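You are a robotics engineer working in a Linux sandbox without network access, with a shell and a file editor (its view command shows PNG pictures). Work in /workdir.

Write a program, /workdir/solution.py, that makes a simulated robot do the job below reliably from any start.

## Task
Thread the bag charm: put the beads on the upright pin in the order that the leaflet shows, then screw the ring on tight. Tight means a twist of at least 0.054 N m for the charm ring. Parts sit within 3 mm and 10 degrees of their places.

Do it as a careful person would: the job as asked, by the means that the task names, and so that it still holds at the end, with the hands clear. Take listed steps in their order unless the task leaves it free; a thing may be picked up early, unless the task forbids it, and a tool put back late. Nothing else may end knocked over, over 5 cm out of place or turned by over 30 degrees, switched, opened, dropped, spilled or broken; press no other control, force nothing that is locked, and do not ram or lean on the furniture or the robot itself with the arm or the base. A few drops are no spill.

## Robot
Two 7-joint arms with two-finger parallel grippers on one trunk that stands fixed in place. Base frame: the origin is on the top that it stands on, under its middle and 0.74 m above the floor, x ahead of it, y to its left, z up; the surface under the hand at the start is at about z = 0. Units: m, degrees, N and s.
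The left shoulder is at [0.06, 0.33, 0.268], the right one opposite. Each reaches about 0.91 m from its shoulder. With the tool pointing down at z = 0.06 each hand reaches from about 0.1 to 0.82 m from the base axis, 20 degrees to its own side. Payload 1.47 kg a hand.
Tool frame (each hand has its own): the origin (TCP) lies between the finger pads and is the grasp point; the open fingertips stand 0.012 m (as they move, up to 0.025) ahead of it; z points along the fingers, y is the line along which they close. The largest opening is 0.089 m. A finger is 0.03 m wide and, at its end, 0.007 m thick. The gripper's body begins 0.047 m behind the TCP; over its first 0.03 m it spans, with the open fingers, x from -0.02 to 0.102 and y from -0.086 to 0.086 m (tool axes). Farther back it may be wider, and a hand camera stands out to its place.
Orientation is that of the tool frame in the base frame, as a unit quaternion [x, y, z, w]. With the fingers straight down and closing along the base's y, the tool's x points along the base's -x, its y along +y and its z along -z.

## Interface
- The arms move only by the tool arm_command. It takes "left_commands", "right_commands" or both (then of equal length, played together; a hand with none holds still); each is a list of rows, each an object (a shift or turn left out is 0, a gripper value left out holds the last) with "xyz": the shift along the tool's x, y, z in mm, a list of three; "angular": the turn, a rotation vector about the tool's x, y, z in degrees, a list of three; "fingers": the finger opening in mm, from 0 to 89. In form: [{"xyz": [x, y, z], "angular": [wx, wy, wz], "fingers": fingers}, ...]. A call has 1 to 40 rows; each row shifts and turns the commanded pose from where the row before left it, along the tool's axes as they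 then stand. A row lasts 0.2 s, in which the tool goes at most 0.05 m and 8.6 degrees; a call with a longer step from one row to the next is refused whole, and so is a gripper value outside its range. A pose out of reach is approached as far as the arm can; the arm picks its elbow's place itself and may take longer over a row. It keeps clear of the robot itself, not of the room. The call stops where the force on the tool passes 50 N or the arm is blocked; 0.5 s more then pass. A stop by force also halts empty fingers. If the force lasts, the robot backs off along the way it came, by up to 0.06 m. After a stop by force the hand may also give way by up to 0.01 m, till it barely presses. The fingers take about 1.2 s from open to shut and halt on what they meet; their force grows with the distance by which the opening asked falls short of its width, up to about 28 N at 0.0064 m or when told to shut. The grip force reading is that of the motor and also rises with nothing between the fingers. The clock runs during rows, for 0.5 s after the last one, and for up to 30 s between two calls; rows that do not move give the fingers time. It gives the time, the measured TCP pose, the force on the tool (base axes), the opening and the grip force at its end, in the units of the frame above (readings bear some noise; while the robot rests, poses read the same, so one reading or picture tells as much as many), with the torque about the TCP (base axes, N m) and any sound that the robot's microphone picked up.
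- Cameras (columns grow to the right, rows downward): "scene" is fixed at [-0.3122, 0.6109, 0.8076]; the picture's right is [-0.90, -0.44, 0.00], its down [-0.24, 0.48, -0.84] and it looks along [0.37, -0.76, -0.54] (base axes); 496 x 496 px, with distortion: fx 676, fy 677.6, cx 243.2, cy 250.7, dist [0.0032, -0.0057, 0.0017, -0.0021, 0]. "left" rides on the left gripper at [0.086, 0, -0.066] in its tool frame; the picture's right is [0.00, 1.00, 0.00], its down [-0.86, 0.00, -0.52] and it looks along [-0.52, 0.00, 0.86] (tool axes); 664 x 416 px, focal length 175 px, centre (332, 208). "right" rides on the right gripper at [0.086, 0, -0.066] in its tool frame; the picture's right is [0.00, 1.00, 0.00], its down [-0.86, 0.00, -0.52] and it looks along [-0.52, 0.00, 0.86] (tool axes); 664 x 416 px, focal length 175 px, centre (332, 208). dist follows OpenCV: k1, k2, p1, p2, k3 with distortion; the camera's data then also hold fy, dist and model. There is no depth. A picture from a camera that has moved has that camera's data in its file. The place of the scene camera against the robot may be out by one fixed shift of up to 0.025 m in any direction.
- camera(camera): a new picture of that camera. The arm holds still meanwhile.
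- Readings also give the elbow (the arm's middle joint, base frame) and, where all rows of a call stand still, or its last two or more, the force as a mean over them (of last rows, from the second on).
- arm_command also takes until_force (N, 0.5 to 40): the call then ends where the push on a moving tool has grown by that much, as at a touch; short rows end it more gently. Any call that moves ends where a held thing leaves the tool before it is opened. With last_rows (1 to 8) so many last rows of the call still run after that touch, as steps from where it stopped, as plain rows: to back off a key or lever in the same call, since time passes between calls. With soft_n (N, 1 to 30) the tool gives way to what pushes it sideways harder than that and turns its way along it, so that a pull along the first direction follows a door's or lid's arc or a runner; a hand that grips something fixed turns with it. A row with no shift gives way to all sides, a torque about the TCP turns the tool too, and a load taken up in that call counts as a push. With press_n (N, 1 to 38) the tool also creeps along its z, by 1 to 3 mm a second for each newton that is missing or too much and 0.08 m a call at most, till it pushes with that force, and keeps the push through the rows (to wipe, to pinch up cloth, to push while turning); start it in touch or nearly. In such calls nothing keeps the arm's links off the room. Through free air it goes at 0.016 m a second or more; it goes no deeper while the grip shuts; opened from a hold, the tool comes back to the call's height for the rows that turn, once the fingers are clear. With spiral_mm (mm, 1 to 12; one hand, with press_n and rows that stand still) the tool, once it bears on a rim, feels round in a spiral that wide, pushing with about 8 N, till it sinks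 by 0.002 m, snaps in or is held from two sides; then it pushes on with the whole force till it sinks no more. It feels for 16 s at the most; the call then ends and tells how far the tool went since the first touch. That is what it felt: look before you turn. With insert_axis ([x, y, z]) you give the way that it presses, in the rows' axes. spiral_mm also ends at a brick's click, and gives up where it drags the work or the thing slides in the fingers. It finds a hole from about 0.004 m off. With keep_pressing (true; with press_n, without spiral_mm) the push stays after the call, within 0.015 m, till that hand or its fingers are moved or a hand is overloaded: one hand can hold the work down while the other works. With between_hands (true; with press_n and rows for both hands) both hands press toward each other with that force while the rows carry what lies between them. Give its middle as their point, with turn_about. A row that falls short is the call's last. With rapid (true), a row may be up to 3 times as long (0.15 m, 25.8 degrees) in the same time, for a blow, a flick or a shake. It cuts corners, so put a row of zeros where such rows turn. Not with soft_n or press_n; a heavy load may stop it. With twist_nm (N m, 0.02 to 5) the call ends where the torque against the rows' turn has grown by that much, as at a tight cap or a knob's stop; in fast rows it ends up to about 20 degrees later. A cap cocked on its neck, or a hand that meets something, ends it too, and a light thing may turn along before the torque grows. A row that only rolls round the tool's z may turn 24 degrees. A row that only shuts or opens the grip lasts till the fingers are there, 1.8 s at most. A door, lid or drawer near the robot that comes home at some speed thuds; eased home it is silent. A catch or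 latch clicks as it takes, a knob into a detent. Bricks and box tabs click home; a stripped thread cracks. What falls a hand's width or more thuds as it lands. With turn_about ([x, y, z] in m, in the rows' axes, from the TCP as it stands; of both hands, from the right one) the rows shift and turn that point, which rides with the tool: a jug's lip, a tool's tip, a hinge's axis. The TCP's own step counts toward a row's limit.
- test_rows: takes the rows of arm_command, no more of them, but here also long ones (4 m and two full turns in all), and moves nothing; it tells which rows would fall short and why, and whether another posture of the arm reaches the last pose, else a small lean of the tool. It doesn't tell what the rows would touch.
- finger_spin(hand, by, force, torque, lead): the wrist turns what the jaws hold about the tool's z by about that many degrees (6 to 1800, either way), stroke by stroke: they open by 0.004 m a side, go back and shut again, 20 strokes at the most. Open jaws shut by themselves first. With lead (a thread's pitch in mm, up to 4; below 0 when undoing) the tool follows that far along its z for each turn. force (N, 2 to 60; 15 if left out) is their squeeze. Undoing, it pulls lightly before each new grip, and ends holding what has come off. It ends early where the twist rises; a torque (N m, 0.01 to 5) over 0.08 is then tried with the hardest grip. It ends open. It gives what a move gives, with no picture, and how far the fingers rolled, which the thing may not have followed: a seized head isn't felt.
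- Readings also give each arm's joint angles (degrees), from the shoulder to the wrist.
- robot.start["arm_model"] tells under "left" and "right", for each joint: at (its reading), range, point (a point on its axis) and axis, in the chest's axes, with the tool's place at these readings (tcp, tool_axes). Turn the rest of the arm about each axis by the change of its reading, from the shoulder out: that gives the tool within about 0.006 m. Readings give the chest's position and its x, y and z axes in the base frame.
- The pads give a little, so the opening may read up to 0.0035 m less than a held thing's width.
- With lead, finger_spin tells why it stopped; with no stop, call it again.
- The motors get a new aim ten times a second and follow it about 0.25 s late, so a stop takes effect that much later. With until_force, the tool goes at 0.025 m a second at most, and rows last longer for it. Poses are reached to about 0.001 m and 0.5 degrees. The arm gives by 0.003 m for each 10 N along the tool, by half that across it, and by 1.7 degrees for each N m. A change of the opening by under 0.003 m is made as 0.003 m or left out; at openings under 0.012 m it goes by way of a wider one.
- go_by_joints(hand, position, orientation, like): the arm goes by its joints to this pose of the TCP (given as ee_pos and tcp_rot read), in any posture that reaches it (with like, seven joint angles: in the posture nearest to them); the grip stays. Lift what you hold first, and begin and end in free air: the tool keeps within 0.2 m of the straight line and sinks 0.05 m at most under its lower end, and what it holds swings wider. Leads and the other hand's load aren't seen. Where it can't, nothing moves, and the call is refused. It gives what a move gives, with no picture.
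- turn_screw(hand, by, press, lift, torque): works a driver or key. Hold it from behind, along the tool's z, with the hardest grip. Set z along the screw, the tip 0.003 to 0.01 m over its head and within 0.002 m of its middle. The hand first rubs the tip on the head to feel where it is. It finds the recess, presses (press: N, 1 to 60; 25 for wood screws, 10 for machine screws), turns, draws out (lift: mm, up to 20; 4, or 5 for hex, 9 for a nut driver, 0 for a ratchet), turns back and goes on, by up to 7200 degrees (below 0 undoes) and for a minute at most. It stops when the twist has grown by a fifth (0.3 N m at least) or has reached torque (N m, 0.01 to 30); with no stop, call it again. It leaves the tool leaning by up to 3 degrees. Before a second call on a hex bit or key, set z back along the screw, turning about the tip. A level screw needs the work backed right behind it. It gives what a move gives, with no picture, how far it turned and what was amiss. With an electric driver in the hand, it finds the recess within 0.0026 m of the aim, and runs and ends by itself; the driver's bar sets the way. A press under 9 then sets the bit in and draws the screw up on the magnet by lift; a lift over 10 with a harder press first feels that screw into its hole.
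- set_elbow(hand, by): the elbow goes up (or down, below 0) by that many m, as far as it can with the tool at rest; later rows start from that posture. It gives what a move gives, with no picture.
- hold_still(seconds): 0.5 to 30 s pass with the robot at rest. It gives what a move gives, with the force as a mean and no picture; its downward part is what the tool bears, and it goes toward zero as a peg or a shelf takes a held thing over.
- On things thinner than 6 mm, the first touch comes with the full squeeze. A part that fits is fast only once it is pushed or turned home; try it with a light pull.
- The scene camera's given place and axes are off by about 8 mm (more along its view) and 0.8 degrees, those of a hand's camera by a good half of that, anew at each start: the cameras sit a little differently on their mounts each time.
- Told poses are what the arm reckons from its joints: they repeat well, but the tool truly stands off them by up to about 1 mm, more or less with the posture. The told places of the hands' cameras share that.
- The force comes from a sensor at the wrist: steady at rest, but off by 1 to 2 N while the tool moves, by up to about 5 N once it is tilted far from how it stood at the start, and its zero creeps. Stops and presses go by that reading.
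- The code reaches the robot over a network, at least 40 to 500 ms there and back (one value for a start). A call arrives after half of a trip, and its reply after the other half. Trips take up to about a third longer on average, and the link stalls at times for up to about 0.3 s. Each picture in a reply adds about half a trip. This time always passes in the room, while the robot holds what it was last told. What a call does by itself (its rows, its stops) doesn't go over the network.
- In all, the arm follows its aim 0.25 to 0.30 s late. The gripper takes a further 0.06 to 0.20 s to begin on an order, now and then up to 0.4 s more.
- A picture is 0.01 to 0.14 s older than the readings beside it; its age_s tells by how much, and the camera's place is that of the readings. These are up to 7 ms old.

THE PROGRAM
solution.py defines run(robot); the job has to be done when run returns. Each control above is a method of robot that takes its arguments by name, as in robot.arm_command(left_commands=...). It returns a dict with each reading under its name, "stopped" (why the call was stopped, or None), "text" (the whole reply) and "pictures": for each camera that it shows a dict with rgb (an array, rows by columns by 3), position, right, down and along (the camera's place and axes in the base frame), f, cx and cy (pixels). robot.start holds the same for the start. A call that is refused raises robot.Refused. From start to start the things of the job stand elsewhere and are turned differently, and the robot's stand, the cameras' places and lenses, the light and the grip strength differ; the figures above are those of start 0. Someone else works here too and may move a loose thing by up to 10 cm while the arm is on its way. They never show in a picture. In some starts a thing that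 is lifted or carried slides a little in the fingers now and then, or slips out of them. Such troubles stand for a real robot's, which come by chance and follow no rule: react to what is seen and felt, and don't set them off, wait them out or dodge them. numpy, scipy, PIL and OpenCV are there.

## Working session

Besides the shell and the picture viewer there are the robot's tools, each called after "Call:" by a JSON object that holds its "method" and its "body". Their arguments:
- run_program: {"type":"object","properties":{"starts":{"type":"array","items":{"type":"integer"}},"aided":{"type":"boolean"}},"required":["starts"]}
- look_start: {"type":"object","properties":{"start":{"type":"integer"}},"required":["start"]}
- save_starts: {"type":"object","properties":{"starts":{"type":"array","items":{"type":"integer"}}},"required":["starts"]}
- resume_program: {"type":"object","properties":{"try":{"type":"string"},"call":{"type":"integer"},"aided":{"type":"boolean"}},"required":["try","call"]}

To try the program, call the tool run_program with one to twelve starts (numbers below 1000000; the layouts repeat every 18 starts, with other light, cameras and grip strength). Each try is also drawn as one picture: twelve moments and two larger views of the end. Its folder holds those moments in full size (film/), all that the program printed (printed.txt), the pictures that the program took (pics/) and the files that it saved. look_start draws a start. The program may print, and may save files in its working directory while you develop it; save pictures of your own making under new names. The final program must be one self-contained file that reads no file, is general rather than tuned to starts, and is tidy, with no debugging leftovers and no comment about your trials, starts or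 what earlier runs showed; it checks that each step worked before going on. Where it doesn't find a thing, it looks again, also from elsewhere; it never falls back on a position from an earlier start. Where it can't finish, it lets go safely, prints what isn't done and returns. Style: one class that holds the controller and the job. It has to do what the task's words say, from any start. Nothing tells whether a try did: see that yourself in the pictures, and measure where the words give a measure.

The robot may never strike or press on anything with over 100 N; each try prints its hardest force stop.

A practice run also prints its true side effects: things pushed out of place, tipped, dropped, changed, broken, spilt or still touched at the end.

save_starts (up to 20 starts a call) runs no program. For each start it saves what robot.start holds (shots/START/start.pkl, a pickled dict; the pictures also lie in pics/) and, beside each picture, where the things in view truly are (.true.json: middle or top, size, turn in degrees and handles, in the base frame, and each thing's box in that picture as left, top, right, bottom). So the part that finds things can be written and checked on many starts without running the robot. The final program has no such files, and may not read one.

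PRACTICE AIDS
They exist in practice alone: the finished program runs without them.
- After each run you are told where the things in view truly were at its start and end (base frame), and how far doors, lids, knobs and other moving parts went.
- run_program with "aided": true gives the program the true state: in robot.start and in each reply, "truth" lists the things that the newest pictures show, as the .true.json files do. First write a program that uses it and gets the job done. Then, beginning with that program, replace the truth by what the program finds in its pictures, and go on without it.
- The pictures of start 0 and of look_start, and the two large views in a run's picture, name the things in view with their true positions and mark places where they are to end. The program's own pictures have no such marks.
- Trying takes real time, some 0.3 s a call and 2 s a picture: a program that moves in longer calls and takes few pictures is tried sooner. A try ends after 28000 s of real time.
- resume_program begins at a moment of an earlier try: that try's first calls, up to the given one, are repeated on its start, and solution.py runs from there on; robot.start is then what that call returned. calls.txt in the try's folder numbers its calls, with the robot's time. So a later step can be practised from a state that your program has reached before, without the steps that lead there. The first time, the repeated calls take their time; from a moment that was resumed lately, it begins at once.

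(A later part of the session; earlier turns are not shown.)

View /workdir/pics/m.png

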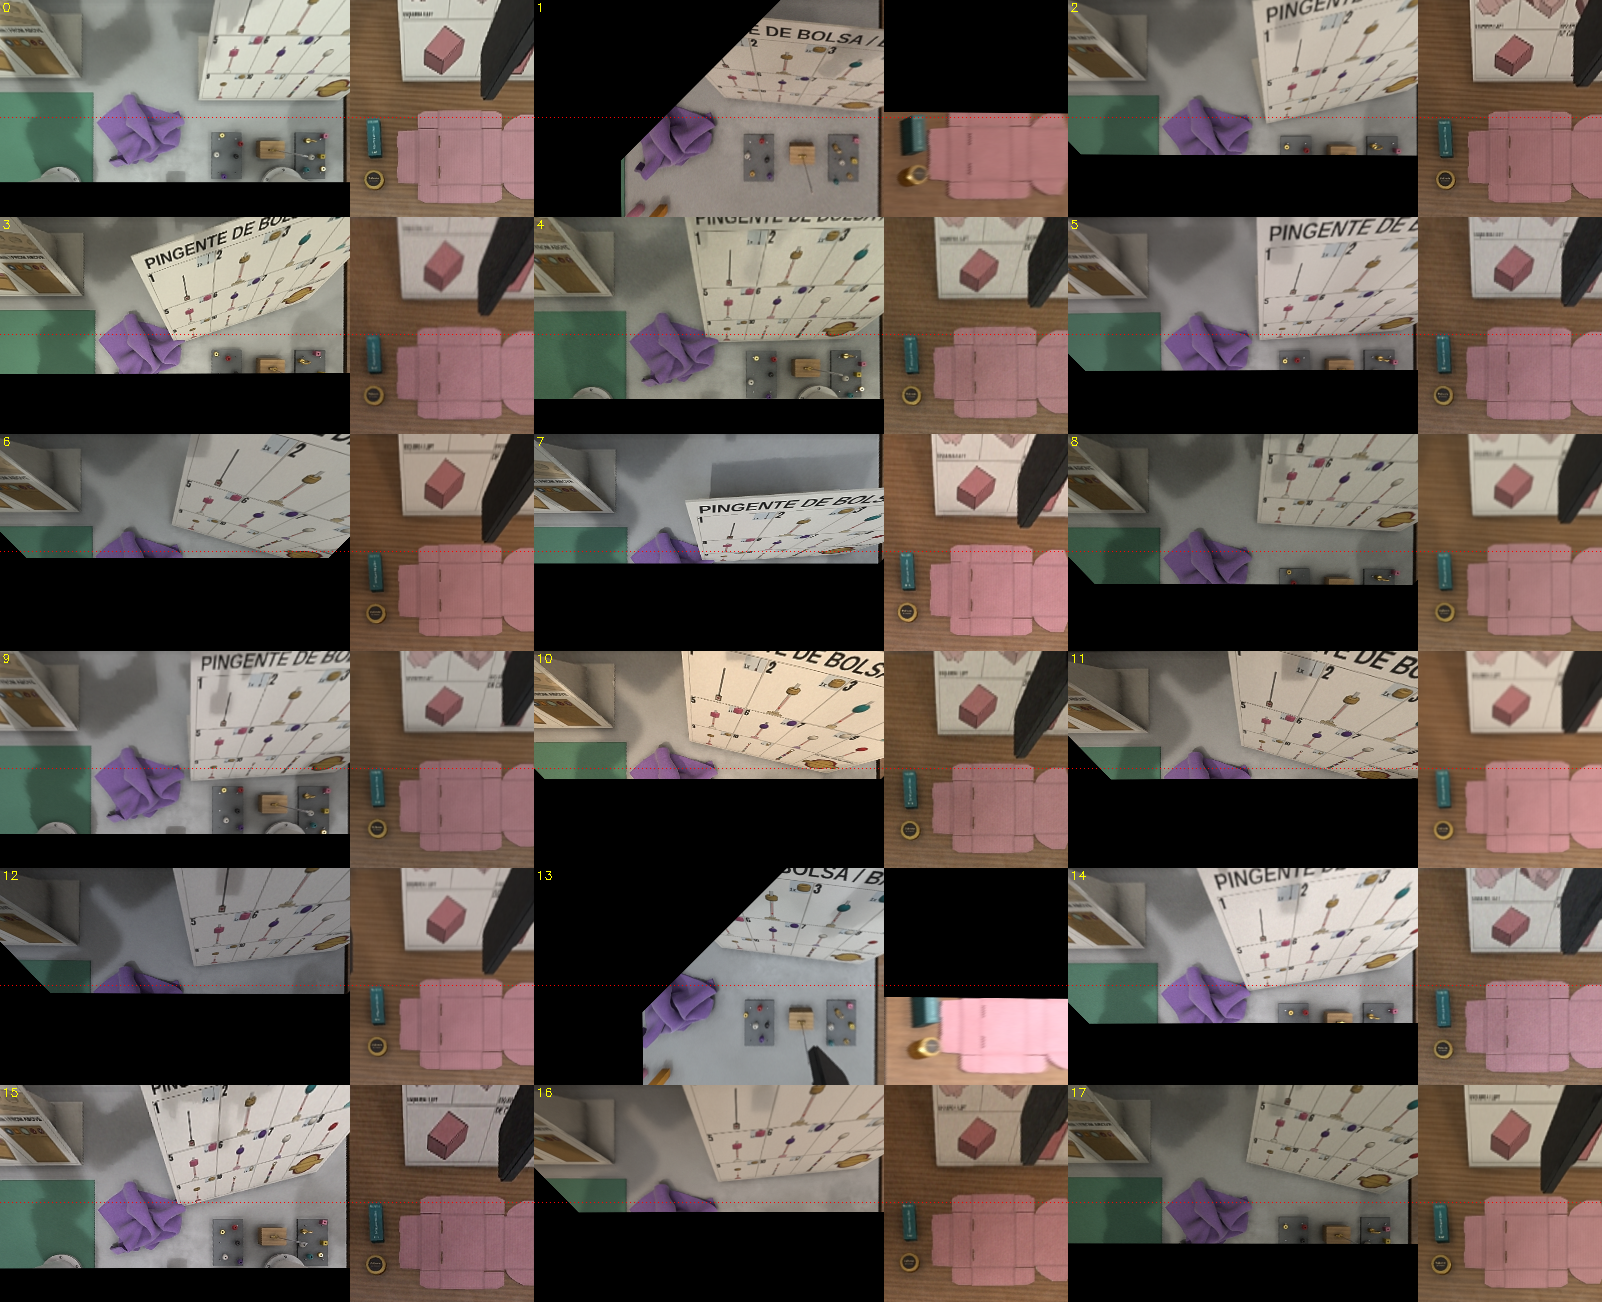

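```bash
cd /workdir && ls -la . src dev runs && cat src/a_head.py src/b_plan.py
```

```text
.:
total 72
drwxr-xr-x  8 agent agent  4096 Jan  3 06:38 .
drwxr-xr-x 22 root  root   4096 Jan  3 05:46 ..
drwxr-xr-x  2 agent agent  4096 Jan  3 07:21 dev
drwxr-xr-x  2 agent agent  4096 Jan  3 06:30 pics
drwxr-xr-x 18 agent agent  4096 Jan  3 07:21 runs
drwxr-xr-x 20 agent agent  4096 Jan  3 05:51 shots
-rw-r--r--  1 agent agent 35336 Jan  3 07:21 solution.py
drwxr-xr-x  2 agent agent  4096 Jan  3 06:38 src
drwxr-xr-x  3 agent agent  4096 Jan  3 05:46 start0
-rw-r--r--  1 agent agent  1001 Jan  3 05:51 summ.py

dev:
total 92
drwxr-xr-x 2 agent agent 4096 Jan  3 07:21 .
drwxr-xr-x 8 agent agent 4096 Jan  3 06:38 ..
-rw-r--r-- 1 agent agent 5288 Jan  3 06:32 base.py
-rw-r--r-- 1 agent agent 1254 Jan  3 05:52 e1.py
-rw-r--r-- 1 agent agent 1175 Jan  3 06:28 e10.py
-rw-r--r-- 1 agent agent 1631 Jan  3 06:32 e11.py
-rw-r--r-- 1 agent agent  926 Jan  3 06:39 e12.py
-rw-r--r-- 1 agent agent 1070 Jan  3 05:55 e2.py
-rw-r--r-- 1 agent agent  985 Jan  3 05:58 e3.py
-rw-r--r-- 1 agent agent 1841 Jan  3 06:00 e4.py
-rw-r--r-- 1 agent agent 1210 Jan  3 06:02 e5.py
-rw-r--r-- 1 agent agent 2366 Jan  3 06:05 e6.py
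-rw-r--r-- 1 agent agent 1106 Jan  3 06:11 e7.py
-rw-r--r-- 1 agent agent 1743 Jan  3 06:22 e8.py
-rw-r--r-- 1 agent agent 1469 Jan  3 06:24 e9.py
-rw-r--r-- 1 agent agent 1931 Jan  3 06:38 fake.py
-rw-r--r-- 1 agent agent 2209 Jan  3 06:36 fitbody.py
-rw-r--r-- 1 agent agent 6470 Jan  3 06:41 hooks_aided.py
-rw-r--r-- 1 agent agent  673 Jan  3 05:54 mont.py
-rw-r--r-- 1 agent agent  920 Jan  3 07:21 t1.py
-rw-r--r-- 1 agent agent 1230 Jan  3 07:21 viz.py

runs:
total 72
drwxr-xr-x 18 agent agent 4096 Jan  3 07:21 .
drwxr-xr-x  8 agent agent 4096 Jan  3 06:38 ..
drwxr-xr-x  3 agent agent 4096 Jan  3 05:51 002_start1
drwxr-xr-x  4 agent agent 4096 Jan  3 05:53 003_start1
drwxr-xr-x  4 agent agent 4096 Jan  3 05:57 004_start1
drwxr-xr-x  4 agent agent 4096 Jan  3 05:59 005_start1
drwxr-xr-x  4 agent agent 4096 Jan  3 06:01 006_start5
drwxr-xr-x  4 agent agent 4096 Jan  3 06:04 007_start1
drwxr-xr-x  4 agent agent 4096 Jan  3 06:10 008_start1
drwxr-xr-x  4 agent agent 4096 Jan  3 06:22 009_start1
drwxr-xr-x  4 agent agent 4096 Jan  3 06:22 009_start13
drwxr-xr-x  4 agent agent 4096 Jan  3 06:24 010_start5
drwxr-xr-x  4 agent agent 4096 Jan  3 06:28 011_start1
drwxr-xr-x  4 agent agent 4096 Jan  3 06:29 012_start1
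drwxr-xr-x  4 agent agent 4096 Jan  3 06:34 013_start5
drwxr-xr-x  4 agent agent 4096 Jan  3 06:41 014_start5
drwxr-xr-x  4 agent agent 4096 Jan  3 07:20 015_start5
drwxr-xr-x  4 agent agent 4096 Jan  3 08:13 016_start5

src:
total 40
drwxr-xr-x 2 agent agent  4096 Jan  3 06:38 .
drwxr-xr-x 8 agent agent  4096 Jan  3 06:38 ..
-rw-r--r-- 1 agent agent  2302 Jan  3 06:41 a_head.py
-rw-r--r-- 1 agent agent 17655 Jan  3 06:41 b_plan.py
-rw-r--r-- 1 agent agent  7989 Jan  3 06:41 d_job.py
"""Thread the bag charm: beads onto the pin in the leaflet's order, then screw the ring on.

Parts are taken with the hand leaning by 45 degrees, between the lowest corners of the
fingertips (the "toe"). The hand's camera then looks straight down on what is held, and
the hand can follow a bead all the way down the pin. Lengths are in m, angles in degrees.
"""
import cv2
import numpy as np
from scipy import ndimage, optimize
from scipy.spatial import cKDTree
from scipy.spatial.transform import Rotation

HANDS = ("left", "right")
OTHER = {"left": "right", "right": "left"}
UP = np.array([0.0, 0.0, 1.0])

# The hand.
LEAN = 45.0
TOE = np.array([-0.015, 0.0, 0.0245])
TOE_LIFT = 0.0015
OPENING = 0.026
TRAVEL_Z = 0.19

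# The arm as balls (link, x, y, z from the shoulder, radius) in its folded posture.
FOLDED = np.array([0, 0, 0, 180, 0, 0, 0.0])
ARM_BALLS = np.array([
    (1, -0.01, 0.09, 0.0, 0.052), (1, -0.01, 0.07, 0.06, 0.052), (1, -0.01, 0.03, 0.12, 0.052),
    (2, 0.0, 0.0, 0.18, 0.05), (2, 0.02, 0.0, 0.24, 0.05), (2, 0.052, 0.0, 0.293, 0.058),
    (3, 0.052, -0.06, 0.293, 0.05), (3, 0.09, -0.055, 0.24, 0.05), (3, 0.12, -0.02, 0.17, 0.05),
    (4, 0.13, 0.0, 0.1, 0.045), (4, 0.13, 0.045, 0.03, 0.045), (4, 0.13, 0.05, -0.05, 0.045),
    (5, 0.13, -0.005, -0.05, 0.048), (5, 0.206, 0.0, -0.04, 0.046), (5, 0.206, 0.0, -0.1, 0.042)])
PEDESTAL_BALLS = 5

# The parts: width and height.
SIZE = {"gold": (0.014, 0.008), "ring": (0.014, 0.033), "pink": (0.013, 0.013),
        "yellow": (0.013, 0.013), "teal": (0.016, 0.014), "white": (0.016, 0.014),
        "purple": (0.016, 0.014), "red": (0.016, 0.014), "black": (0.016, 0.014)}
SQUARE = ("pink", "yellow")
MAT_TOP, BLOCK_TOP, COLLAR_TOP, PIN_TOP = 0.006, 0.03, 0.033, 0.14
LEAFLET_TOP, LEAFLET_SLOPE = 0.265, 55.0
LOOP_Z, LOOP_GRIP = 0.156, np.array([0.0, 0.0, 0.0185])
TIGHT = 0.054


class CharmThreader:
    """The controller and the job."""

    def __init__(self, robot):
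        self.robot = robot
        self.now = dict(robot.start)
        self.random = np.random.default_rng(0)
        self.arm = {}
        for hand in HANDS:
            self.load_arm(hand)
        self.hand = None
        self.pin = None
        self.tag_yaw = None
        self.leaflet = None
        self.parts = []
        self.stack_top = COLLAR_TOP

    # ------------------------------------------------------------------ geometry

    @staticmethod
    def level(heading):
        """The level unit vector with this heading."""
        return np.array([np.cos(np.radians(heading)), np.sin(np.radians(heading)), 0.0])

    @staticmethod
    def bearing(vector):
        return np.degrees(np.arctan2(vector[..., 1], vector[..., 0]))

    @staticmethod
    def wrap(angle, period=360.0):
        return (angle + period / 2) % period - period / 2

    def stance(self, point, heading, lean=LEAN, held=TOE):
        """The tool pose that has the tool's point `held` at `point`, leaning towards `heading`."""
        ahead, c, s = self.level(heading), np.cos(np.radians(lean)), np.sin(np.radians(lean))
        x, z = c * ahead + s * UP, s * ahead - c * UP
        axes = np.column_stack([x, np.cross(z, x), z])
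        return point - axes @ held, axes

    @staticmethod
    def finger_reach(opening):
        """How far the fingertips stand ahead of the TCP; they swing on 55 mm links."""
        return np.sqrt(0.055 ** 2 - (opening / 2 - 0.009) ** 2) - 0.0305

    # ------------------------------------------------------------------ kinematics

    def load_arm(self, hand):
        """Restate the robot's arm model for the folded posture."""
        model, chest = self.robot.start["arm_model"][hand], np.array(self.now["chest position"])
        axes = np.array(model["axis"])
        arm = self.arm[hand] = {
            "at": np.array(model["at"]), "range": np.array(model["range"]),
            "point": np.array(model["point"]) + chest,
            "axis": axes / np.linalg.norm(axes, axis=1, keepdims=True),
            "tcp": np.array(model["tcp"]) + chest, "tool": np.array(model["tool_axes"]).T}
        folded = self.forward(hand, FOLDED[None])
        arm.update({key: folded[key][0] for key in ("point", "axis", "tcp", "tool")}, at=FOLDED)

    def forward(self, hand, joints):
        """Joint places and axes, link turns and the tool pose, for each row of joint angles."""
        arm, count = self.arm[hand], len(joints)
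        turn, shift = np.tile(np.eye(3), (count, 1, 1)), np.zeros((count, 3))
        points, axes, turns = [], [], []
        for point, axis, angle in zip(arm["point"], arm["axis"], np.radians(joints - arm["at"]).T):
            points.append(turn @ point + shift)
            axes.append(turn @ axis)
            cross, angle = np.cross(np.eye(3), axis), angle[:, None, None]
            turn = turn @ (np.eye(3) + np.sin(angle) * cross + (1 - np.cos(angle)) * (cross @ cross))
            shift = points[-1] - turn @ point
            turns.append(turn)
        return {"point": np.stack(points, 1), "axis": np.stack(axes, 1), "turn": np.stack(turns, 1),
                "tcp": turn @ arm["tcp"] + shift, "tool": turn @ arm["tool"]}

    def inverse(self, hand, joints, places, tools, steps):
        """Move each row of joint angles to its tool pose; also tells which rows got there."""
        low, high = self.arm[hand]["range"].T
        for _ in range(steps):
            state = self.forward(hand, joints)
            twist = Rotation.from_matrix(tools @ state["tool"].transpose(0, 2, 1)).as_rotvec()
            error = np.hstack([places - state["tcp"], 0.25 * twist])
            lever = state["tcp"][:, None] - state["point"]
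            effect = np.concatenate([np.cross(state["axis"], lever), 0.25 * state["axis"]], 2)
            normal = effect.transpose(0, 2, 1) @ effect + 1e-4 * np.eye(6)
            step = np.degrees(effect @ np.linalg.solve(normal, error[..., None]))[..., 0]
            step /= np.maximum(1, np.abs(step).max(1, keepdims=True) / 20)
            joints = np.clip(joints + step, low, high)
        return joints, np.linalg.norm(error, axis=1) < 0.002

    # ------------------------------------------------------------------ clearance

    def hand_balls(self, opening):
        """The hand as balls (x, y, z in the tool's axes, radius); the fingers' come last."""
        half, tip = opening / 2, self.finger_reach(opening)
        balls = [(0, 0, -0.16, 0.042), (0, 0, -0.108, 0.06), (0.086, 0, -0.068, 0.02),
                 (0.065, 0, -0.1, 0.018), (-0.045, 0, -0.1, 0.022), (-0.045, 0, -0.125, 0.022)]
        for side in (1, -1):
            balls += [(0, side * (half / 2 + 0.036), -0.062, 0.021),
                      (0, side * (half + 0.018), tip - 0.064, 0.02)]
        for side in (1, -1):
            balls += [(x, side * (half + radius), tip - back, radius)
                      for back, radius in ((0.003, 0.0038), (0.01, 0.004), (0.018, 0.0045),
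                                           (0.028, 0.006), (0.04, 0.008))
                      for x in np.linspace(radius - 0.016, 0.016 - radius, 4)]
        return np.array(balls)

    def body(self, hand, joints, opening):
        """Centres and radii of the balls of arm and hand, for each row of joint angles."""
        arm, state, balls = self.arm[hand], self.forward(hand, joints), self.hand_balls(opening)
        link = ARM_BALLS[:, 0].astype(int)
        local = ARM_BALLS[:, 1:4] + arm["point"][0] - arm["point"][link]
        links = state["point"][:, link] + np.einsum("nkij,kj->nki", state["turn"][:, link], local)
        tool = state["tcp"][:, None] + balls[:, :3] @ state["tool"].transpose(0, 2, 1)
        return np.concatenate([links, tool], 1), np.r_[ARM_BALLS[:, 4], balls[:, 3]]

    def robot_posts(self):
        """The pedestals, the shoulders and the mast, as upright cylinders (x, y, radius, bottom, top)."""
        shapes = [(0.018, 0.062, 0.036, 0.1), (0.0, 0.048, 0.1, 0.2), (0.0, 0.062, 0.2, 0.33)]
        return np.array([(arm["point"][0, 0] + ahead, arm["point"][0, 1], *shape)
                         for ahead, *shape in shapes for arm in self.arm.values()]
                        + [(0.0, 0.0, 0.045, 0.0, 1.5), (0.0, 0.0, 0.07, 0.0, 0.1)])

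    def posts(self, but=None):
        """The job's things as upright cylinders."""
        posts = []
        if self.leaflet is not None:
            x, y = self.pin[:2]
            posts += [(x, y, 0.036, 0, BLOCK_TOP), (x, y, 0.008, 0, self.stack_top),
                      (x, y, 0.003, 0, PIN_TOP)]
        for part in self.parts:
            if part is not but:
                width, height = SIZE[part["kind"]]
                radius = 0.012 if part["kind"] == "ring" else 0.0085
                posts.append((*part["at"][:2], radius, 0, MAT_TOP + height))
        return np.reshape(posts, (-1, 5))

    @staticmethod
    def post_distance(points, posts):
        """Distance from each point to each post, and its level part."""
        x, y, z = (points[..., i, None] for i in range(3))
        out = np.hypot(x - posts[:, 0], y - posts[:, 1]) - posts[:, 2]
        over = np.maximum(posts[:, 3] - z, z - posts[:, 4])
        return np.where((out > 0) & (over > 0), np.hypot(out, over), np.maximum(out, over)), out

    def room_distance(self, centres, radii, but):
        """Distance from the centres to the room. Away from the known things it counts as tall."""
        distance, out = self.post_distance(centres, np.vstack([self.robot_posts(), self.posts(but)]))
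        distance, z = distance.min(-1), centres[..., 2]
        if self.leaflet is None:
            return np.minimum(distance, z - LEAFLET_TOP - 0.015)
        floor = np.clip(0.7 * (out.min(-1) - 0.1), np.where(radii > 0.01, 0.0, -1.0), LEAFLET_TOP)
        face = np.maximum((centres - self.leaflet["foot"]) @ self.leaflet["normal"], z - LEAFLET_TOP)
        return np.minimum.reduce([distance, z - floor, face - 0.004])

    def freedom(self, hand, joints, opening, but=None, keep_off=None):
        """Each ball's gap to the nearest obstacle, in radii, for each row of joint angles."""
        centres, radii = self.body(hand, joints, opening)
        distance = self.room_distance(centres, radii, but)
        distance[:, :PEDESTAL_BALLS - 1] = 1.0
        far = len(ARM_BALLS) - 4
        own = np.linalg.norm(centres[:, far:, None] - centres[:, None, :PEDESTAL_BALLS], axis=3)
        distance[:, far:] = np.minimum(distance[:, far:], (own - radii[:PEDESTAL_BALLS]).min(2) - 0.02)
        if keep_off is not None:
            distance = np.minimum(distance, keep_off.query(centres)[0] - 0.05)
        return distance / radii - 1

    # ------------------------------------------------------------------ planning

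    def postures(self, hand, routes):
        """Many ways to follow the routes: the route's number and the joint angles at its poses."""
        arm, seeds = self.arm[hand], max(12, 300 // len(routes))
        number = np.repeat(np.arange(len(routes)), seeds)
        places = np.array([[pose[0] for pose in route["poses"]] for route in routes])[number]
        tools = np.array([[pose[1] for pose in route["poses"]] for route in routes])[number]
        sense = np.sign(arm["axis"][0, 2])
        outward = self.bearing(places[:, 0] - 0.25 * tools[:, 0, :, 2] - arm["point"][0])
        swivel = self.random.uniform(-110, 110, len(number))
        roll = outward - self.bearing(tools[:, 0, :, 0]) + self.random.uniform(-40, 40, len(number))
        joints = np.tile([0, 0, 0, 120, 0, 70, 0.0], (len(number), 1))
        joints[:, [0, 2, 6]] = sense * self.wrap(np.column_stack([outward + swivel, -swivel, roll]))
        joints[:, 1] = self.random.uniform(-50, 50, len(number))
        joints[::seeds] = self.now[hand + "_joint angles"]
        good, path = np.ones(len(number), bool), []
        for i in range(places.shape[1]):
            joints, there = self.inverse(hand, joints, places[:, i], tools[:, i], 8 if i else 25)
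            good &= there
            path.append(joints)
        return number[good], np.stack(path, 1)[good]

    def plans(self, hand, routes, opening, but=None, keep_off=None):
        """The ways in which this hand can get to a route and follow it, each with its cost."""
        balls = self.hand_balls(opening)
        routes = [route for route in routes if all(
            (self.room_distance(place + balls[:, :3] @ tool.T, balls[:, 3], but) > balls[:, 3]).all()
            for place, tool in route["poses"])]
        if not routes:
            return []
        number, path = self.postures(hand, routes)
        if not len(number):
            return []
        start, (low, high) = np.array(self.now[hand + "_joint angles"]), self.arm[hand]["range"].T
        free = self.freedom(hand, path.reshape(-1, 7), opening, but, keep_off)
        free = free.reshape(*path.shape[:2], -1).min(1)
        slack = np.minimum(path - low, high - path)
        slack[..., 3] = np.minimum(slack[..., 3], (path[..., 3] - 25) / 2)
        elbow = self.forward(hand, path[:, 0])["point"][:, 3, 2] - self.arm[hand]["point"][0, 2]
        cost = (np.exp(-5 * free).sum(1) + np.exp(-slack.min(1) / 6).sum(1)
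                + 30 * (0.3 - elbow) ** 2 + (path[:, 0, 2] / 200) ** 2
                + 0.002 * np.abs(np.diff(path, axis=1))[..., :6].max(2, initial=0).sum(1)
                + 0.002 * np.abs(path[:, 0] - start).max(1)
                + np.array([route["cost"] for route in routes])[number])
        found = []
        for i in [i for i in np.argsort(cost) if free[i].min() > 0][:30]:
            way = self.way(hand, path[i, 0], but)
            if way is not None:
                found.append({"hand": hand, "route": routes[number[i]], "cost": cost[i],
                              "way": way, "path": path[i]})
                if len(found) == 3:
                    break
        return found

    def way(self, hand, goal, but):
        """Joint angles from the present ones to the goal, with a clear straight way between them."""
        start = np.array(self.now[hand + "_joint angles"])
        state = self.forward(hand, np.array([(start + goal) / 2, goal]).repeat(2, axis=0))
        raised, _ = self.inverse(hand, np.array([(start + goal) / 2, goal]).repeat(2, axis=0),
                                 state["tcp"] + np.outer([0.08, 0.18] * 2, UP), state["tool"], 10)
        for way in [[start, goal]] + [[start, via, goal] for via in raised]:
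            free = self.freedom(hand, self.between(way, 5), self.now[hand + "_grip_width"], but)
            if (free >= np.minimum(0.3, np.minimum(free[0], free[-1]) - 0.1)).all():
                return way
        return None

    @staticmethod
    def between(way, step):
        """The way's joint angles, at most `step` degrees apart."""
        return np.vstack([way[0]] + [np.linspace(a, b, 2 + int(np.abs(b - a).max() / step))[1:]
                                     for a, b in zip(way, way[1:])])

    def go_to(self, hands, routes, opening, but=None):
        """Bring the best-placed hand to the first pose of the best route, and return that route."""
        plans = [plan for hand in hands for plan in self.plans(hand, routes, opening, but)]
        for plan in sorted(plans, key=lambda p: p["cost"] + 0.2 * (p["hand"] != self.hand)):
            if self.make_way(plan) and self.swing(plan["hand"], plan["way"]):
                self.hand = plan["hand"]
                return plan["route"]
        return None

    def make_way(self, plan):
        """Take the idle arm out of the space that the plan sweeps, and from over the pin."""
        idle = OTHER[plan["hand"]]
        centres, radii = self.body(plan["hand"], np.vstack([self.between(plan["way"], 12), plan["path"]]), OPENING)
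        over_pin = self.pin * [1, 1, 0] + np.outer(np.arange(0.15, 0.6, 0.03), UP)
        taken = cKDTree(np.vstack([centres[:, radii > 0.015].reshape(-1, 3), over_pin]))
        opening = self.now[idle + "_grip_width"]
        centres, radii = self.body(idle, np.array([self.now[idle + "_joint angles"]]), opening)
        if (taken.query(centres[0])[0] - radii).min() > 0.07:
            return True
        shoulder = self.arm[idle]["point"][0]
        heading = self.bearing(self.pose(idle)[1][:, 0])
        routes = [{"cost": 0.0, "poses": [self.stance(
            shoulder + out * self.level(np.sign(shoulder[1]) * side) + 0.06 * UP, heading + turn, lean)]}
            for out in (0.3, 0.42) for side in (-40, 0, 40, 80, 110)
            for turn in (-40, 0, 40) for lean in (10, LEAN)]
        return any(self.swing(idle, away["way"])
                   for away in self.plans(idle, routes, opening, keep_off=taken))

    # ------------------------------------------------------------------ motion

    def pose(self, hand=None):
        hand = hand or self.hand
        return np.array(self.now[hand + "_ee_pos"]), Rotation.from_quat(self.now[hand + "_tcp_rot"]).as_matrix()

    def where(self, held=TOE):
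        """Where a point of the working hand is."""
        place, tool = self.pose()
        return place + tool @ held

    def reading(self, name):
        return np.array(self.now[f"{self.hand}_{name}"])

    def swing(self, hand, way):
        """Go by the joints, in hops short enough to stay on the way that was checked."""
        hops = self.between(way, 70)[1:]
        state = self.forward(hand, hops)
        for like, place, tool in zip(hops, state["tcp"], state["tool"]):
            try:
                self.now.update(self.robot.go_by_joints(
                    hand=hand, position=place.tolist(), like=like.tolist(),
                    orientation=Rotation.from_matrix(tool).as_quat().tolist()))
            except self.robot.Refused:
                return False
            if self.now["stopped"]:
                return False
        return True

    def command(self, rows, **options):
        """Play rows with the working hand; True unless something stopped them."""
        for first in range(0, len(rows), 40):
            self.now.update(self.robot.arm_command(
                **{self.hand + "_commands": rows[first:first + 40]}, **options))
            if self.now["stopped"]:
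                return False
        return True

    def move(self, *poses, step=0.02, **options):
        """Go through the poses in straight lines; True if the hand got to the last."""
        rows, (place, tool) = [], self.pose()
        for goal, goal_tool in poses:
            shift, twist = goal - place, Rotation.from_matrix(tool.T @ goal_tool).as_rotvec()
            count = 1 + int(max(np.linalg.norm(shift) / step, np.degrees(np.linalg.norm(twist)) / 6))
            for i in range(count):
                axes = tool @ Rotation.from_rotvec(twist * i / count).as_matrix()
                rows.append({"xyz": (1000 * shift @ axes / count).tolist(),
                             "angular": (np.degrees(twist) / count).tolist()})
            place, tool = goal, goal_tool
        return self.command(rows, **options) and np.linalg.norm(self.pose()[0] - place) < 0.003

    def shift(self, by, **options):
        place, tool = self.pose()
        return self.move((place + by, tool), **options)

    def feel_down(self, depth, step=0.001):
        """Lower the hand gently; True if it met something."""
        self.shift(-depth * UP, step=step, until_force=3)
        return bool(self.now["stopped"])

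    def settle(self, place, tool):
        """Come down on a pose more exactly than one move does."""
        for _ in range(4):
            self.move((place + 0.002 * UP, tool), (place, tool), step=0.0015)
            if np.linalg.norm((self.pose()[0] - place)[:2]) < 0.0003:
                break

    def rise(self, height=TRAVEL_Z):
        return self.shift(max(0.0, height - self.where()[2]) * UP)

    def fingers(self, opening):
        self.command([{"fingers": 1000 * opening}])
        return float(self.reading("grip_width"))

    def holds(self, kind):
        return -0.003 < self.reading("grip_width") - SIZE[kind][0] < 0.0012
```

```bash
cd /workdir && cat src/d_job.py dev/hooks_aided.py
```

```text
    # ------------------------------------------------------------------ picking

    def pedestal_gap(self, pose, opening):
        """Distance from the fingers' leading edges to the nearer pedestal."""
        back = np.arange(0, 0.04, 0.002)
        edges = np.array([(0.015, side * opening / 2, self.finger_reach(opening) - b)
                          for side in (1, -1) for b in back])
        return self.post_distance(pose[0] + edges @ pose[1].T, self.robot_posts()[:2])[0].min()

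    def pick_route(self, part, heading):
        """How to take a part from this heading, or None.

        The robot keeps its fingers 10 mm off the pedestals. Beside one, they come in wider,
        which draws them back, and take the part a little ahead of the toe.
        """
        toe = part["at"] * [1, 1, 0] + (MAT_TOP + TOE_LIFT) * UP
        for opening, ahead in ((OPENING, 0), (0.034, 0.002), (0.044, 0.003), (0.054, 0.003),
                               (0.06, 0.004), (0.066, 0.005), (0.074, 0.006), (0.08, 0.008)):
            place, tool = grip = self.stance(toe - ahead * self.level(heading), heading)
            if self.pedestal_gap(grip, opening) > 0.0105 and self.pedestal_gap(grip, 0.014) > 0.002:
                break
        else:
            return None
        hover = (place - 0.06 * tool[:, 2], tool)
        high = (hover[0] + (TRAVEL_Z - 0.05) * UP, tool)
        balls = np.vstack([self.hand_balls(width) for width in np.linspace(0.016, opening, 5)])
        carried = [(*(tool.T @ (toe - place + 0.005 * UP) - [0, 0, back]), 0.008) for back in (0.015, 0.03, 0.045)]
        balls = np.vstack([balls[balls[:, 3] < 0.01], carried])
        others = self.posts(part)
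        gap = (self.post_distance(place + balls[:, :3] @ tool.T, others)[0].min(1) - balls[:, 3]).min()
        return {"poses": [high, hover, grip], "heading": heading, "opening": opening, "ahead": ahead,
                "cost": 200 * ahead + 2 * np.exp(-gap / 0.002)}

    def pick_routes(self, part):
        if part["kind"] in SQUARE:
            turns = [(part["yaw"] + quarter + off, off) for quarter in range(0, 360, 90) for off in (-16, -8, 0, 8, 16)]
        elif part["kind"] == "ring":
            turns = [(part["yaw"] + half + off, off / 2) for half in (0, 180) for off in range(-24, 25, 8)]
        else:
            turns = [(heading + self.random.uniform(0, 6), 0) for heading in range(0, 360, 6)]
        routes = [(self.pick_route(part, heading), off) for heading, off in turns]
        return [dict(route, cost=route["cost"] + (off / 12) ** 2) for route, off in routes if route]

    def pick(self, part):
        """Take the part and lift it; gives the middle of its foot in the tool's axes, or None."""
        kind = part["kind"]
        route = self.go_to(self.threaders, self.pick_routes(part), OPENING, part)
        if route is None:
            return None
        self.fingers(route["opening"])
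        if not self.move(route["poses"][1]) or not self.look_closely(part):
            self.rise()
            return None
        route = self.pick_route(part, route["heading"]) or route
        (_, hover, (place, tool)), opening = route["poses"], route["opening"]
        self.fingers(opening)
        self.move(hover, (place - 0.03 * tool[:, 2], tool))
        self.move((place, tool), step=0.003, until_force=4)
        self.feel_down(0.014)
        drawn_back = (TOE[2] - self.finger_reach(opening)) * np.cos(np.radians(LEAN))
        ground = min(self.where()[2] + drawn_back, MAT_TOP + 0.0015)
        self.shift((TOE_LIFT + drawn_back) * UP)
        self.fingers(0)
        if not self.holds(kind) or np.linalg.norm(self.reading("contact_force")) > 8:
            self.fingers(opening)
            self.shift(0.003 * UP)
            self.fingers(0)
        foot = self.where() * [1, 1, 0] + route["ahead"] * self.level(route["heading"]) + ground * UP
        foot = (foot - self.pose()[0]) @ tool
        if not self.holds(kind):
            self.fingers(opening)
        self.shift(-0.06 * tool[:, 2], step=0.008)
        self.rise()
        return foot if self.holds(kind) else None

    # ------------------------------------------------------------------ threading

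    def thread_routes(self, kind):
        """Poses from which to sight the pin, and then over and down it, for each heading."""
        routes = []
        for turn in range(0, 360, 10):
            heading = self.tag_yaw + turn
            ahead, left = self.level(heading), self.level(heading + 90)
            spots = [(0.05, 0.035, TRAVEL_Z), (0.05, 0.035, 0.12), (0.05, -0.035, 0.12),
                     (0, 0, PIN_TOP + 0.025), (0, 0, min(self.stack_top + 0.012, PIN_TOP))]
            poses = [self.stance(self.pin * [1, 1, 0] - back * ahead + side * left + z * UP, heading)
                     for back, side, z in spots]
            askew = abs(self.wrap(turn, 90)) if kind in SQUARE else 0
            routes.append({"poses": poses, "heading": heading, "cost": min(askew, 15) / 4})
        return routes

    def thread(self, kind, foot):
        """Put the held part over the pin's tip; True once it is on."""
        route = self.go_to([self.hand], self.thread_routes(kind), SIZE[kind][0])
        if route is None or not self.holds(kind):
            return False
        heading = route["heading"]
        tip, foot = self.sight(kind, route, foot)
        ahead, left = self.level(heading), self.level(heading + 90)
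        self.rise(PIN_TOP + 0.02)
        self.move(self.stance(tip + 0.015 * UP, heading, held=foot))
        spots = [(0.0, 0.0)] + [(radius, angle) for radius, count in ((0.0012, 6), (0.0023, 12))
                                for angle in np.arange(count) * 360 / count]
        for radius, angle in spots:
            aim = tip + radius * self.level(heading + angle)
            self.settle(*self.stance(aim + 0.005 * UP, heading, held=foot))
            self.over_tip()
            met = self.feel_down(0.014)
            if not self.holds(kind):
                return False
            if self.where(foot)[2] < PIN_TOP - (0.002 if kind == "ring" else 0.005):
                self.foot = foot
                return True
            self.shift(0.005 * UP)
        self.rise()
        return False

    def lower_bead(self, kind, foot):
        """Carry the bead down the pin and let it go on the stack."""
        self.feel_down(max(0.0, self.where(foot)[2] - self.stack_top - 0.005), step=0.004)
        self.feel_down(0.01)
        self.fingers(OPENING)
        self.stack_top += SIZE[kind][1]
        self.shift(0.01 * UP, step=0.004)
        self.rise()

    # ------------------------------------------------------------------ the ring

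    def screw_routes(self):
        """Quarter turns about the pin, with the hand as upright as there is room for."""
        loop = self.pin * [1, 1, 0] + LOOP_Z * UP
        return [{"heading": heading, "lean": lean, "cost": abs(lean) / 25, "poses": [
            self.stance(loop + over * UP, heading - turn, lean, LOOP_GRIP)
            for over, turn in ((0.05, 0), (0.05, 90), (0, 90), (0, 60), (0, 30), (0, 0))]}
            for lean in (0, -10, -18, -26, LEAN) for heading in range(0, 360, 15)]

    # ------------------------------------------------------------------ the job

    def put_on(self, kind):
        for _ in range(4):
            part = self.choose(kind)
            foot = self.pick(part)
            if foot is None:
                continue
            self.parts = [other for other in self.parts if other is not part]
            if self.thread(kind, foot):
                return
            raise RuntimeError("threading failed")
        raise RuntimeError("pick failed")

    def work(self):
        order = self.survey()
        self.threaders = [hand for hand in HANDS if self.plans(hand, self.thread_routes("white"), OPENING)]
        for kind in order:
            self.put_on(kind)
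            self.lower_bead(kind, self.foot)
        self.put_on("ring")
        self.screw()

import pickle, time, traceback
np.set_printoptions(suppress=True, linewidth=200, precision=4)
class Spy:
    def __init__(s, robot): s._r=robot; s.start=robot.start; s.Refused=robot.Refused; s.out=open('trace.txt','w')
    def __getattr__(s, name):
        f=getattr(s._r,name)
        def call(**k):
            try: r=f(**k)
            except s.Refused as e:
                print('  REFUSED',name,e,file=s.out); raise
            if name!='camera' and name!='test_rows':
                h=k.get('hand') or ('left' if 'left_commands' in k else 'right' if 'right_commands' in k else s.h); s.h=h
                ex=[l[:170] for l in r['text'].split('\n') if not l.startswith(('left_','right_','time','chest','left joints','right joints','stops so far'))]
                rows=k.get(h+'_commands',[])
                print('  %s %s n%d %s t%.0f'%(name[:3],h[0],len(rows),{a:b for a,b in k.items() if a in('until_force','twist_nm')} or rows[0].get('fingers','') if rows else '',r['time']),r[h+'_ee_pos'],'F',r[h+'_contact_force'],'Tz',r[h+'_torque'][2],'w',r[h+'_grip_width'],np.round(r[h+'_joint angles']).astype(int),ex or '',file=s.out,flush=True)
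            return r
        return call
class Aided(CharmThreader):
    log=[]
    def say(s,*a): print(*a,file=s.robot.out,flush=True)
    def snap(s,tag,cam=None):
        r=s.robot.camera(camera=cam or s.hand); s.T=r.get('truth',[])
        s.log.append(dict(tag=tag,hand=s.hand,pic=r['pictures'][cam or s.hand],truth=s.T,now={k:v for k,v in s.now.items() if k not in('pictures','truth','arm_model')}))
        return r['pictures'][cam or s.hand]
    def show(s,*names):
        for t in s.T:
            if any(n in t['name'] for n in names): s.say('   T',t['name'],t['centre'],t.get('yaw'),t.get('tilt'))
    def tparts(s,T):
        return [dict(kind='ring' if 'ring' in t['name'] else t['name'].split()[0],at=np.array(t['centre']),yaw=t.get('yaw',0)) for t in T if ('bead' in t['name'] or t['name']=='charm ring') and t['centre'][2]<0.03]
    def go_to(s,*a,**k):
        t=time.time(); r=super().go_to(*a,**k); s.say('GO',s.hand,r and {k:np.round(v,3) for k,v in r.items() if k!='poses'},'%.1fs'%(time.time()-t)); return r
    def plans(s,hand,*a,**k):
        r=super().plans(hand,*a,**k); s.say(' plans',hand,[(round(p['cost'],2),np.round(p['way'][-1]).astype(int).tolist(),len(p['way'])) for p in r[:1]]); return r
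    def survey(s):
        T=s.robot.start['truth']; b=s.now['right_ee_pos'][0]>0.2
        s.pin=np.array([0.504,0.33,0.14] if b else [0.176,-0.29,0.14]); s.tag_yaw=45 if b else -90
        for s.hand in HANDS: s.rise(0.33); s.snap('start'); s.fingers(OPENING)
        s.hand=None
        base=s.pin*[1,1,0]
        r=s.go_to(HANDS,[dict(cost=abs(o)/60,heading=s.tag_yaw+h,poses=[s.stance(base-0.12*s.level(s.tag_yaw+h)+0.31*UP,s.tag_yaw+h+o)]) for h in (0,180) for o in (-40,-20,0,20,40)],OPENING)
        s.snap('over'); T=s.T+T
        L=[t for t in T if t['name']=='bag charm leaflet'][0]; back=s.level(L['yaw']+90)
        s.leaflet=dict(foot=np.array(L['centre'])*[1,1,0]-0.0965*back,normal=-back*np.sin(np.radians(55))+UP*np.cos(np.radians(55)))
        s.parts=s.tparts(s.robot.start['truth']); h=r['heading']; u=s.level(h)
        for back_ in (0.15,0.0):
            s.go_to([s.hand],[dict(cost=abs(o)/60,poses=[s.stance(base-back_*u+0.18*UP,h+o)]) for o in (-40,-20,0,20,40)],OPENING); s.snap('mat')
        al=s.level(L['yaw']); al*=np.sign(al@u)
        for d in (0.02,-0.16):
            s.go_to([s.hand],[dict(cost=abs(o)/60+e*10,poses=[s.stance(s.leaflet['foot']+d*al+(0.03-e)*back+0.19*UP,h+o)]) for o in (-40,-20,0,20,40) for e in (0,0.03,0.06)],OPENING); s.snap('leaflet')
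        return ORDER
    def choose(s,kind):
        s.say('==',kind)
        return min([p for p in s.parts if p['kind']==kind],key=lambda p:p['at']@s.level(s.tag_yaw))
    def look_closely(s,part):
        s.snap('hover '+part['kind']); s.show(part['kind']+' ' if part['kind']!='ring' else 'charm ring')
        n=min([p for p in s.tparts(s.T) if p['kind']==part['kind']],key=lambda p:np.linalg.norm(p['at']-part['at']))
        d=np.linalg.norm(n['at']-part['at']); part.update(n)
        if d>0.006: print('MOVED',part)
        return d<0.006
    def sight(s,kind,route,foot):
        nm='charm ring' if kind=='ring' else kind+' '
        p=route['poses']
        s.move(p[1]); s.snap('sight '+kind); s.move(p[2]); s.snap('sight '+kind); s.show(nm,'charm pin')
        pin=[t for t in s.T if t['name']=='charm pin']
        c=min([np.array(t['centre']) for t in s.T if t['name'].startswith(nm)],key=lambda c:np.linalg.norm(c-s.where()),default=s.where(foot))
        d=(c-s.where(foot)); s.say('held off',d*1000)
        a=s.level(route['heading']); foot=foot+(a*(a@d))@s.pose()[1]
        s.kind=kind
        return s.pin+(1.5*(np.array(pin[0]['centre'])-s.pin)*[1,1,0] if pin else 0),foot
    def over_tip(s):
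        s.snap('tip '+s.kind)
    def lower_bead(s,kind,foot):
        super().lower_bead(kind,foot); s.snap('done '+kind); s.show(kind+' ','charm pin')
    def screw(s):
        s.snap('seated'); s.show('charm ring','charm pin')
        s.fingers(OPENING); s.shift(-0.06*s.pose()[1][:,2],step=0.006); s.snap('released'); s.show('charm ring','charm pin'); s.rise(0.21)
        yaw=[t for t in s.T if t['name']=='charm ring'][0]['yaw']
        r=s.go_to(HANDS,s.screw_routes(),0.034); loop=s.pin*[1,1,0]+LOOP_Z*UP
        at=lambda turn,z=0: s.stance(loop+z*UP,r['heading']-turn,r['lean'],LOOP_GRIP)
        t0=(r['heading']-yaw)%90
        s.fingers(0.034); s.move(at(t0,0.05)); s.snap('ringtop'); s.show('charm ring','charm pin'); s.move(at(t0),step=0.005); done=False
        for i in range(20):
            s.fingers(0)
            if i<15: s.move(*[at(t) for t in np.linspace(t0,90,17)[1:]],twist_nm=0.15)
            else:
                for t in range(4,91,4):
                    s.move(at(t))
                    if 'crack' in s.now['text'] or abs(s.reading('torque')[2])>1.0: done=True; break
            s.fingers(0.034); t0=0
            if i%3==0 or i>13: s.snap('spun'); s.show('charm ring','charm pin')
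            if done: break
            s.move(at(60),at(30),at(0))
        s.rise(0.25); s.snap('end'); s.show('charm ring','charm pin')
ORDER=['gold','teal','white','pink','purple','white','red','gold']
def run(robot):
    j=Aided(Spy(robot))
    try: j.work()
    except Exception: print(traceback.format_exc()[-700:])
    pickle.dump(j.log,open('log.pkl','wb'))
```

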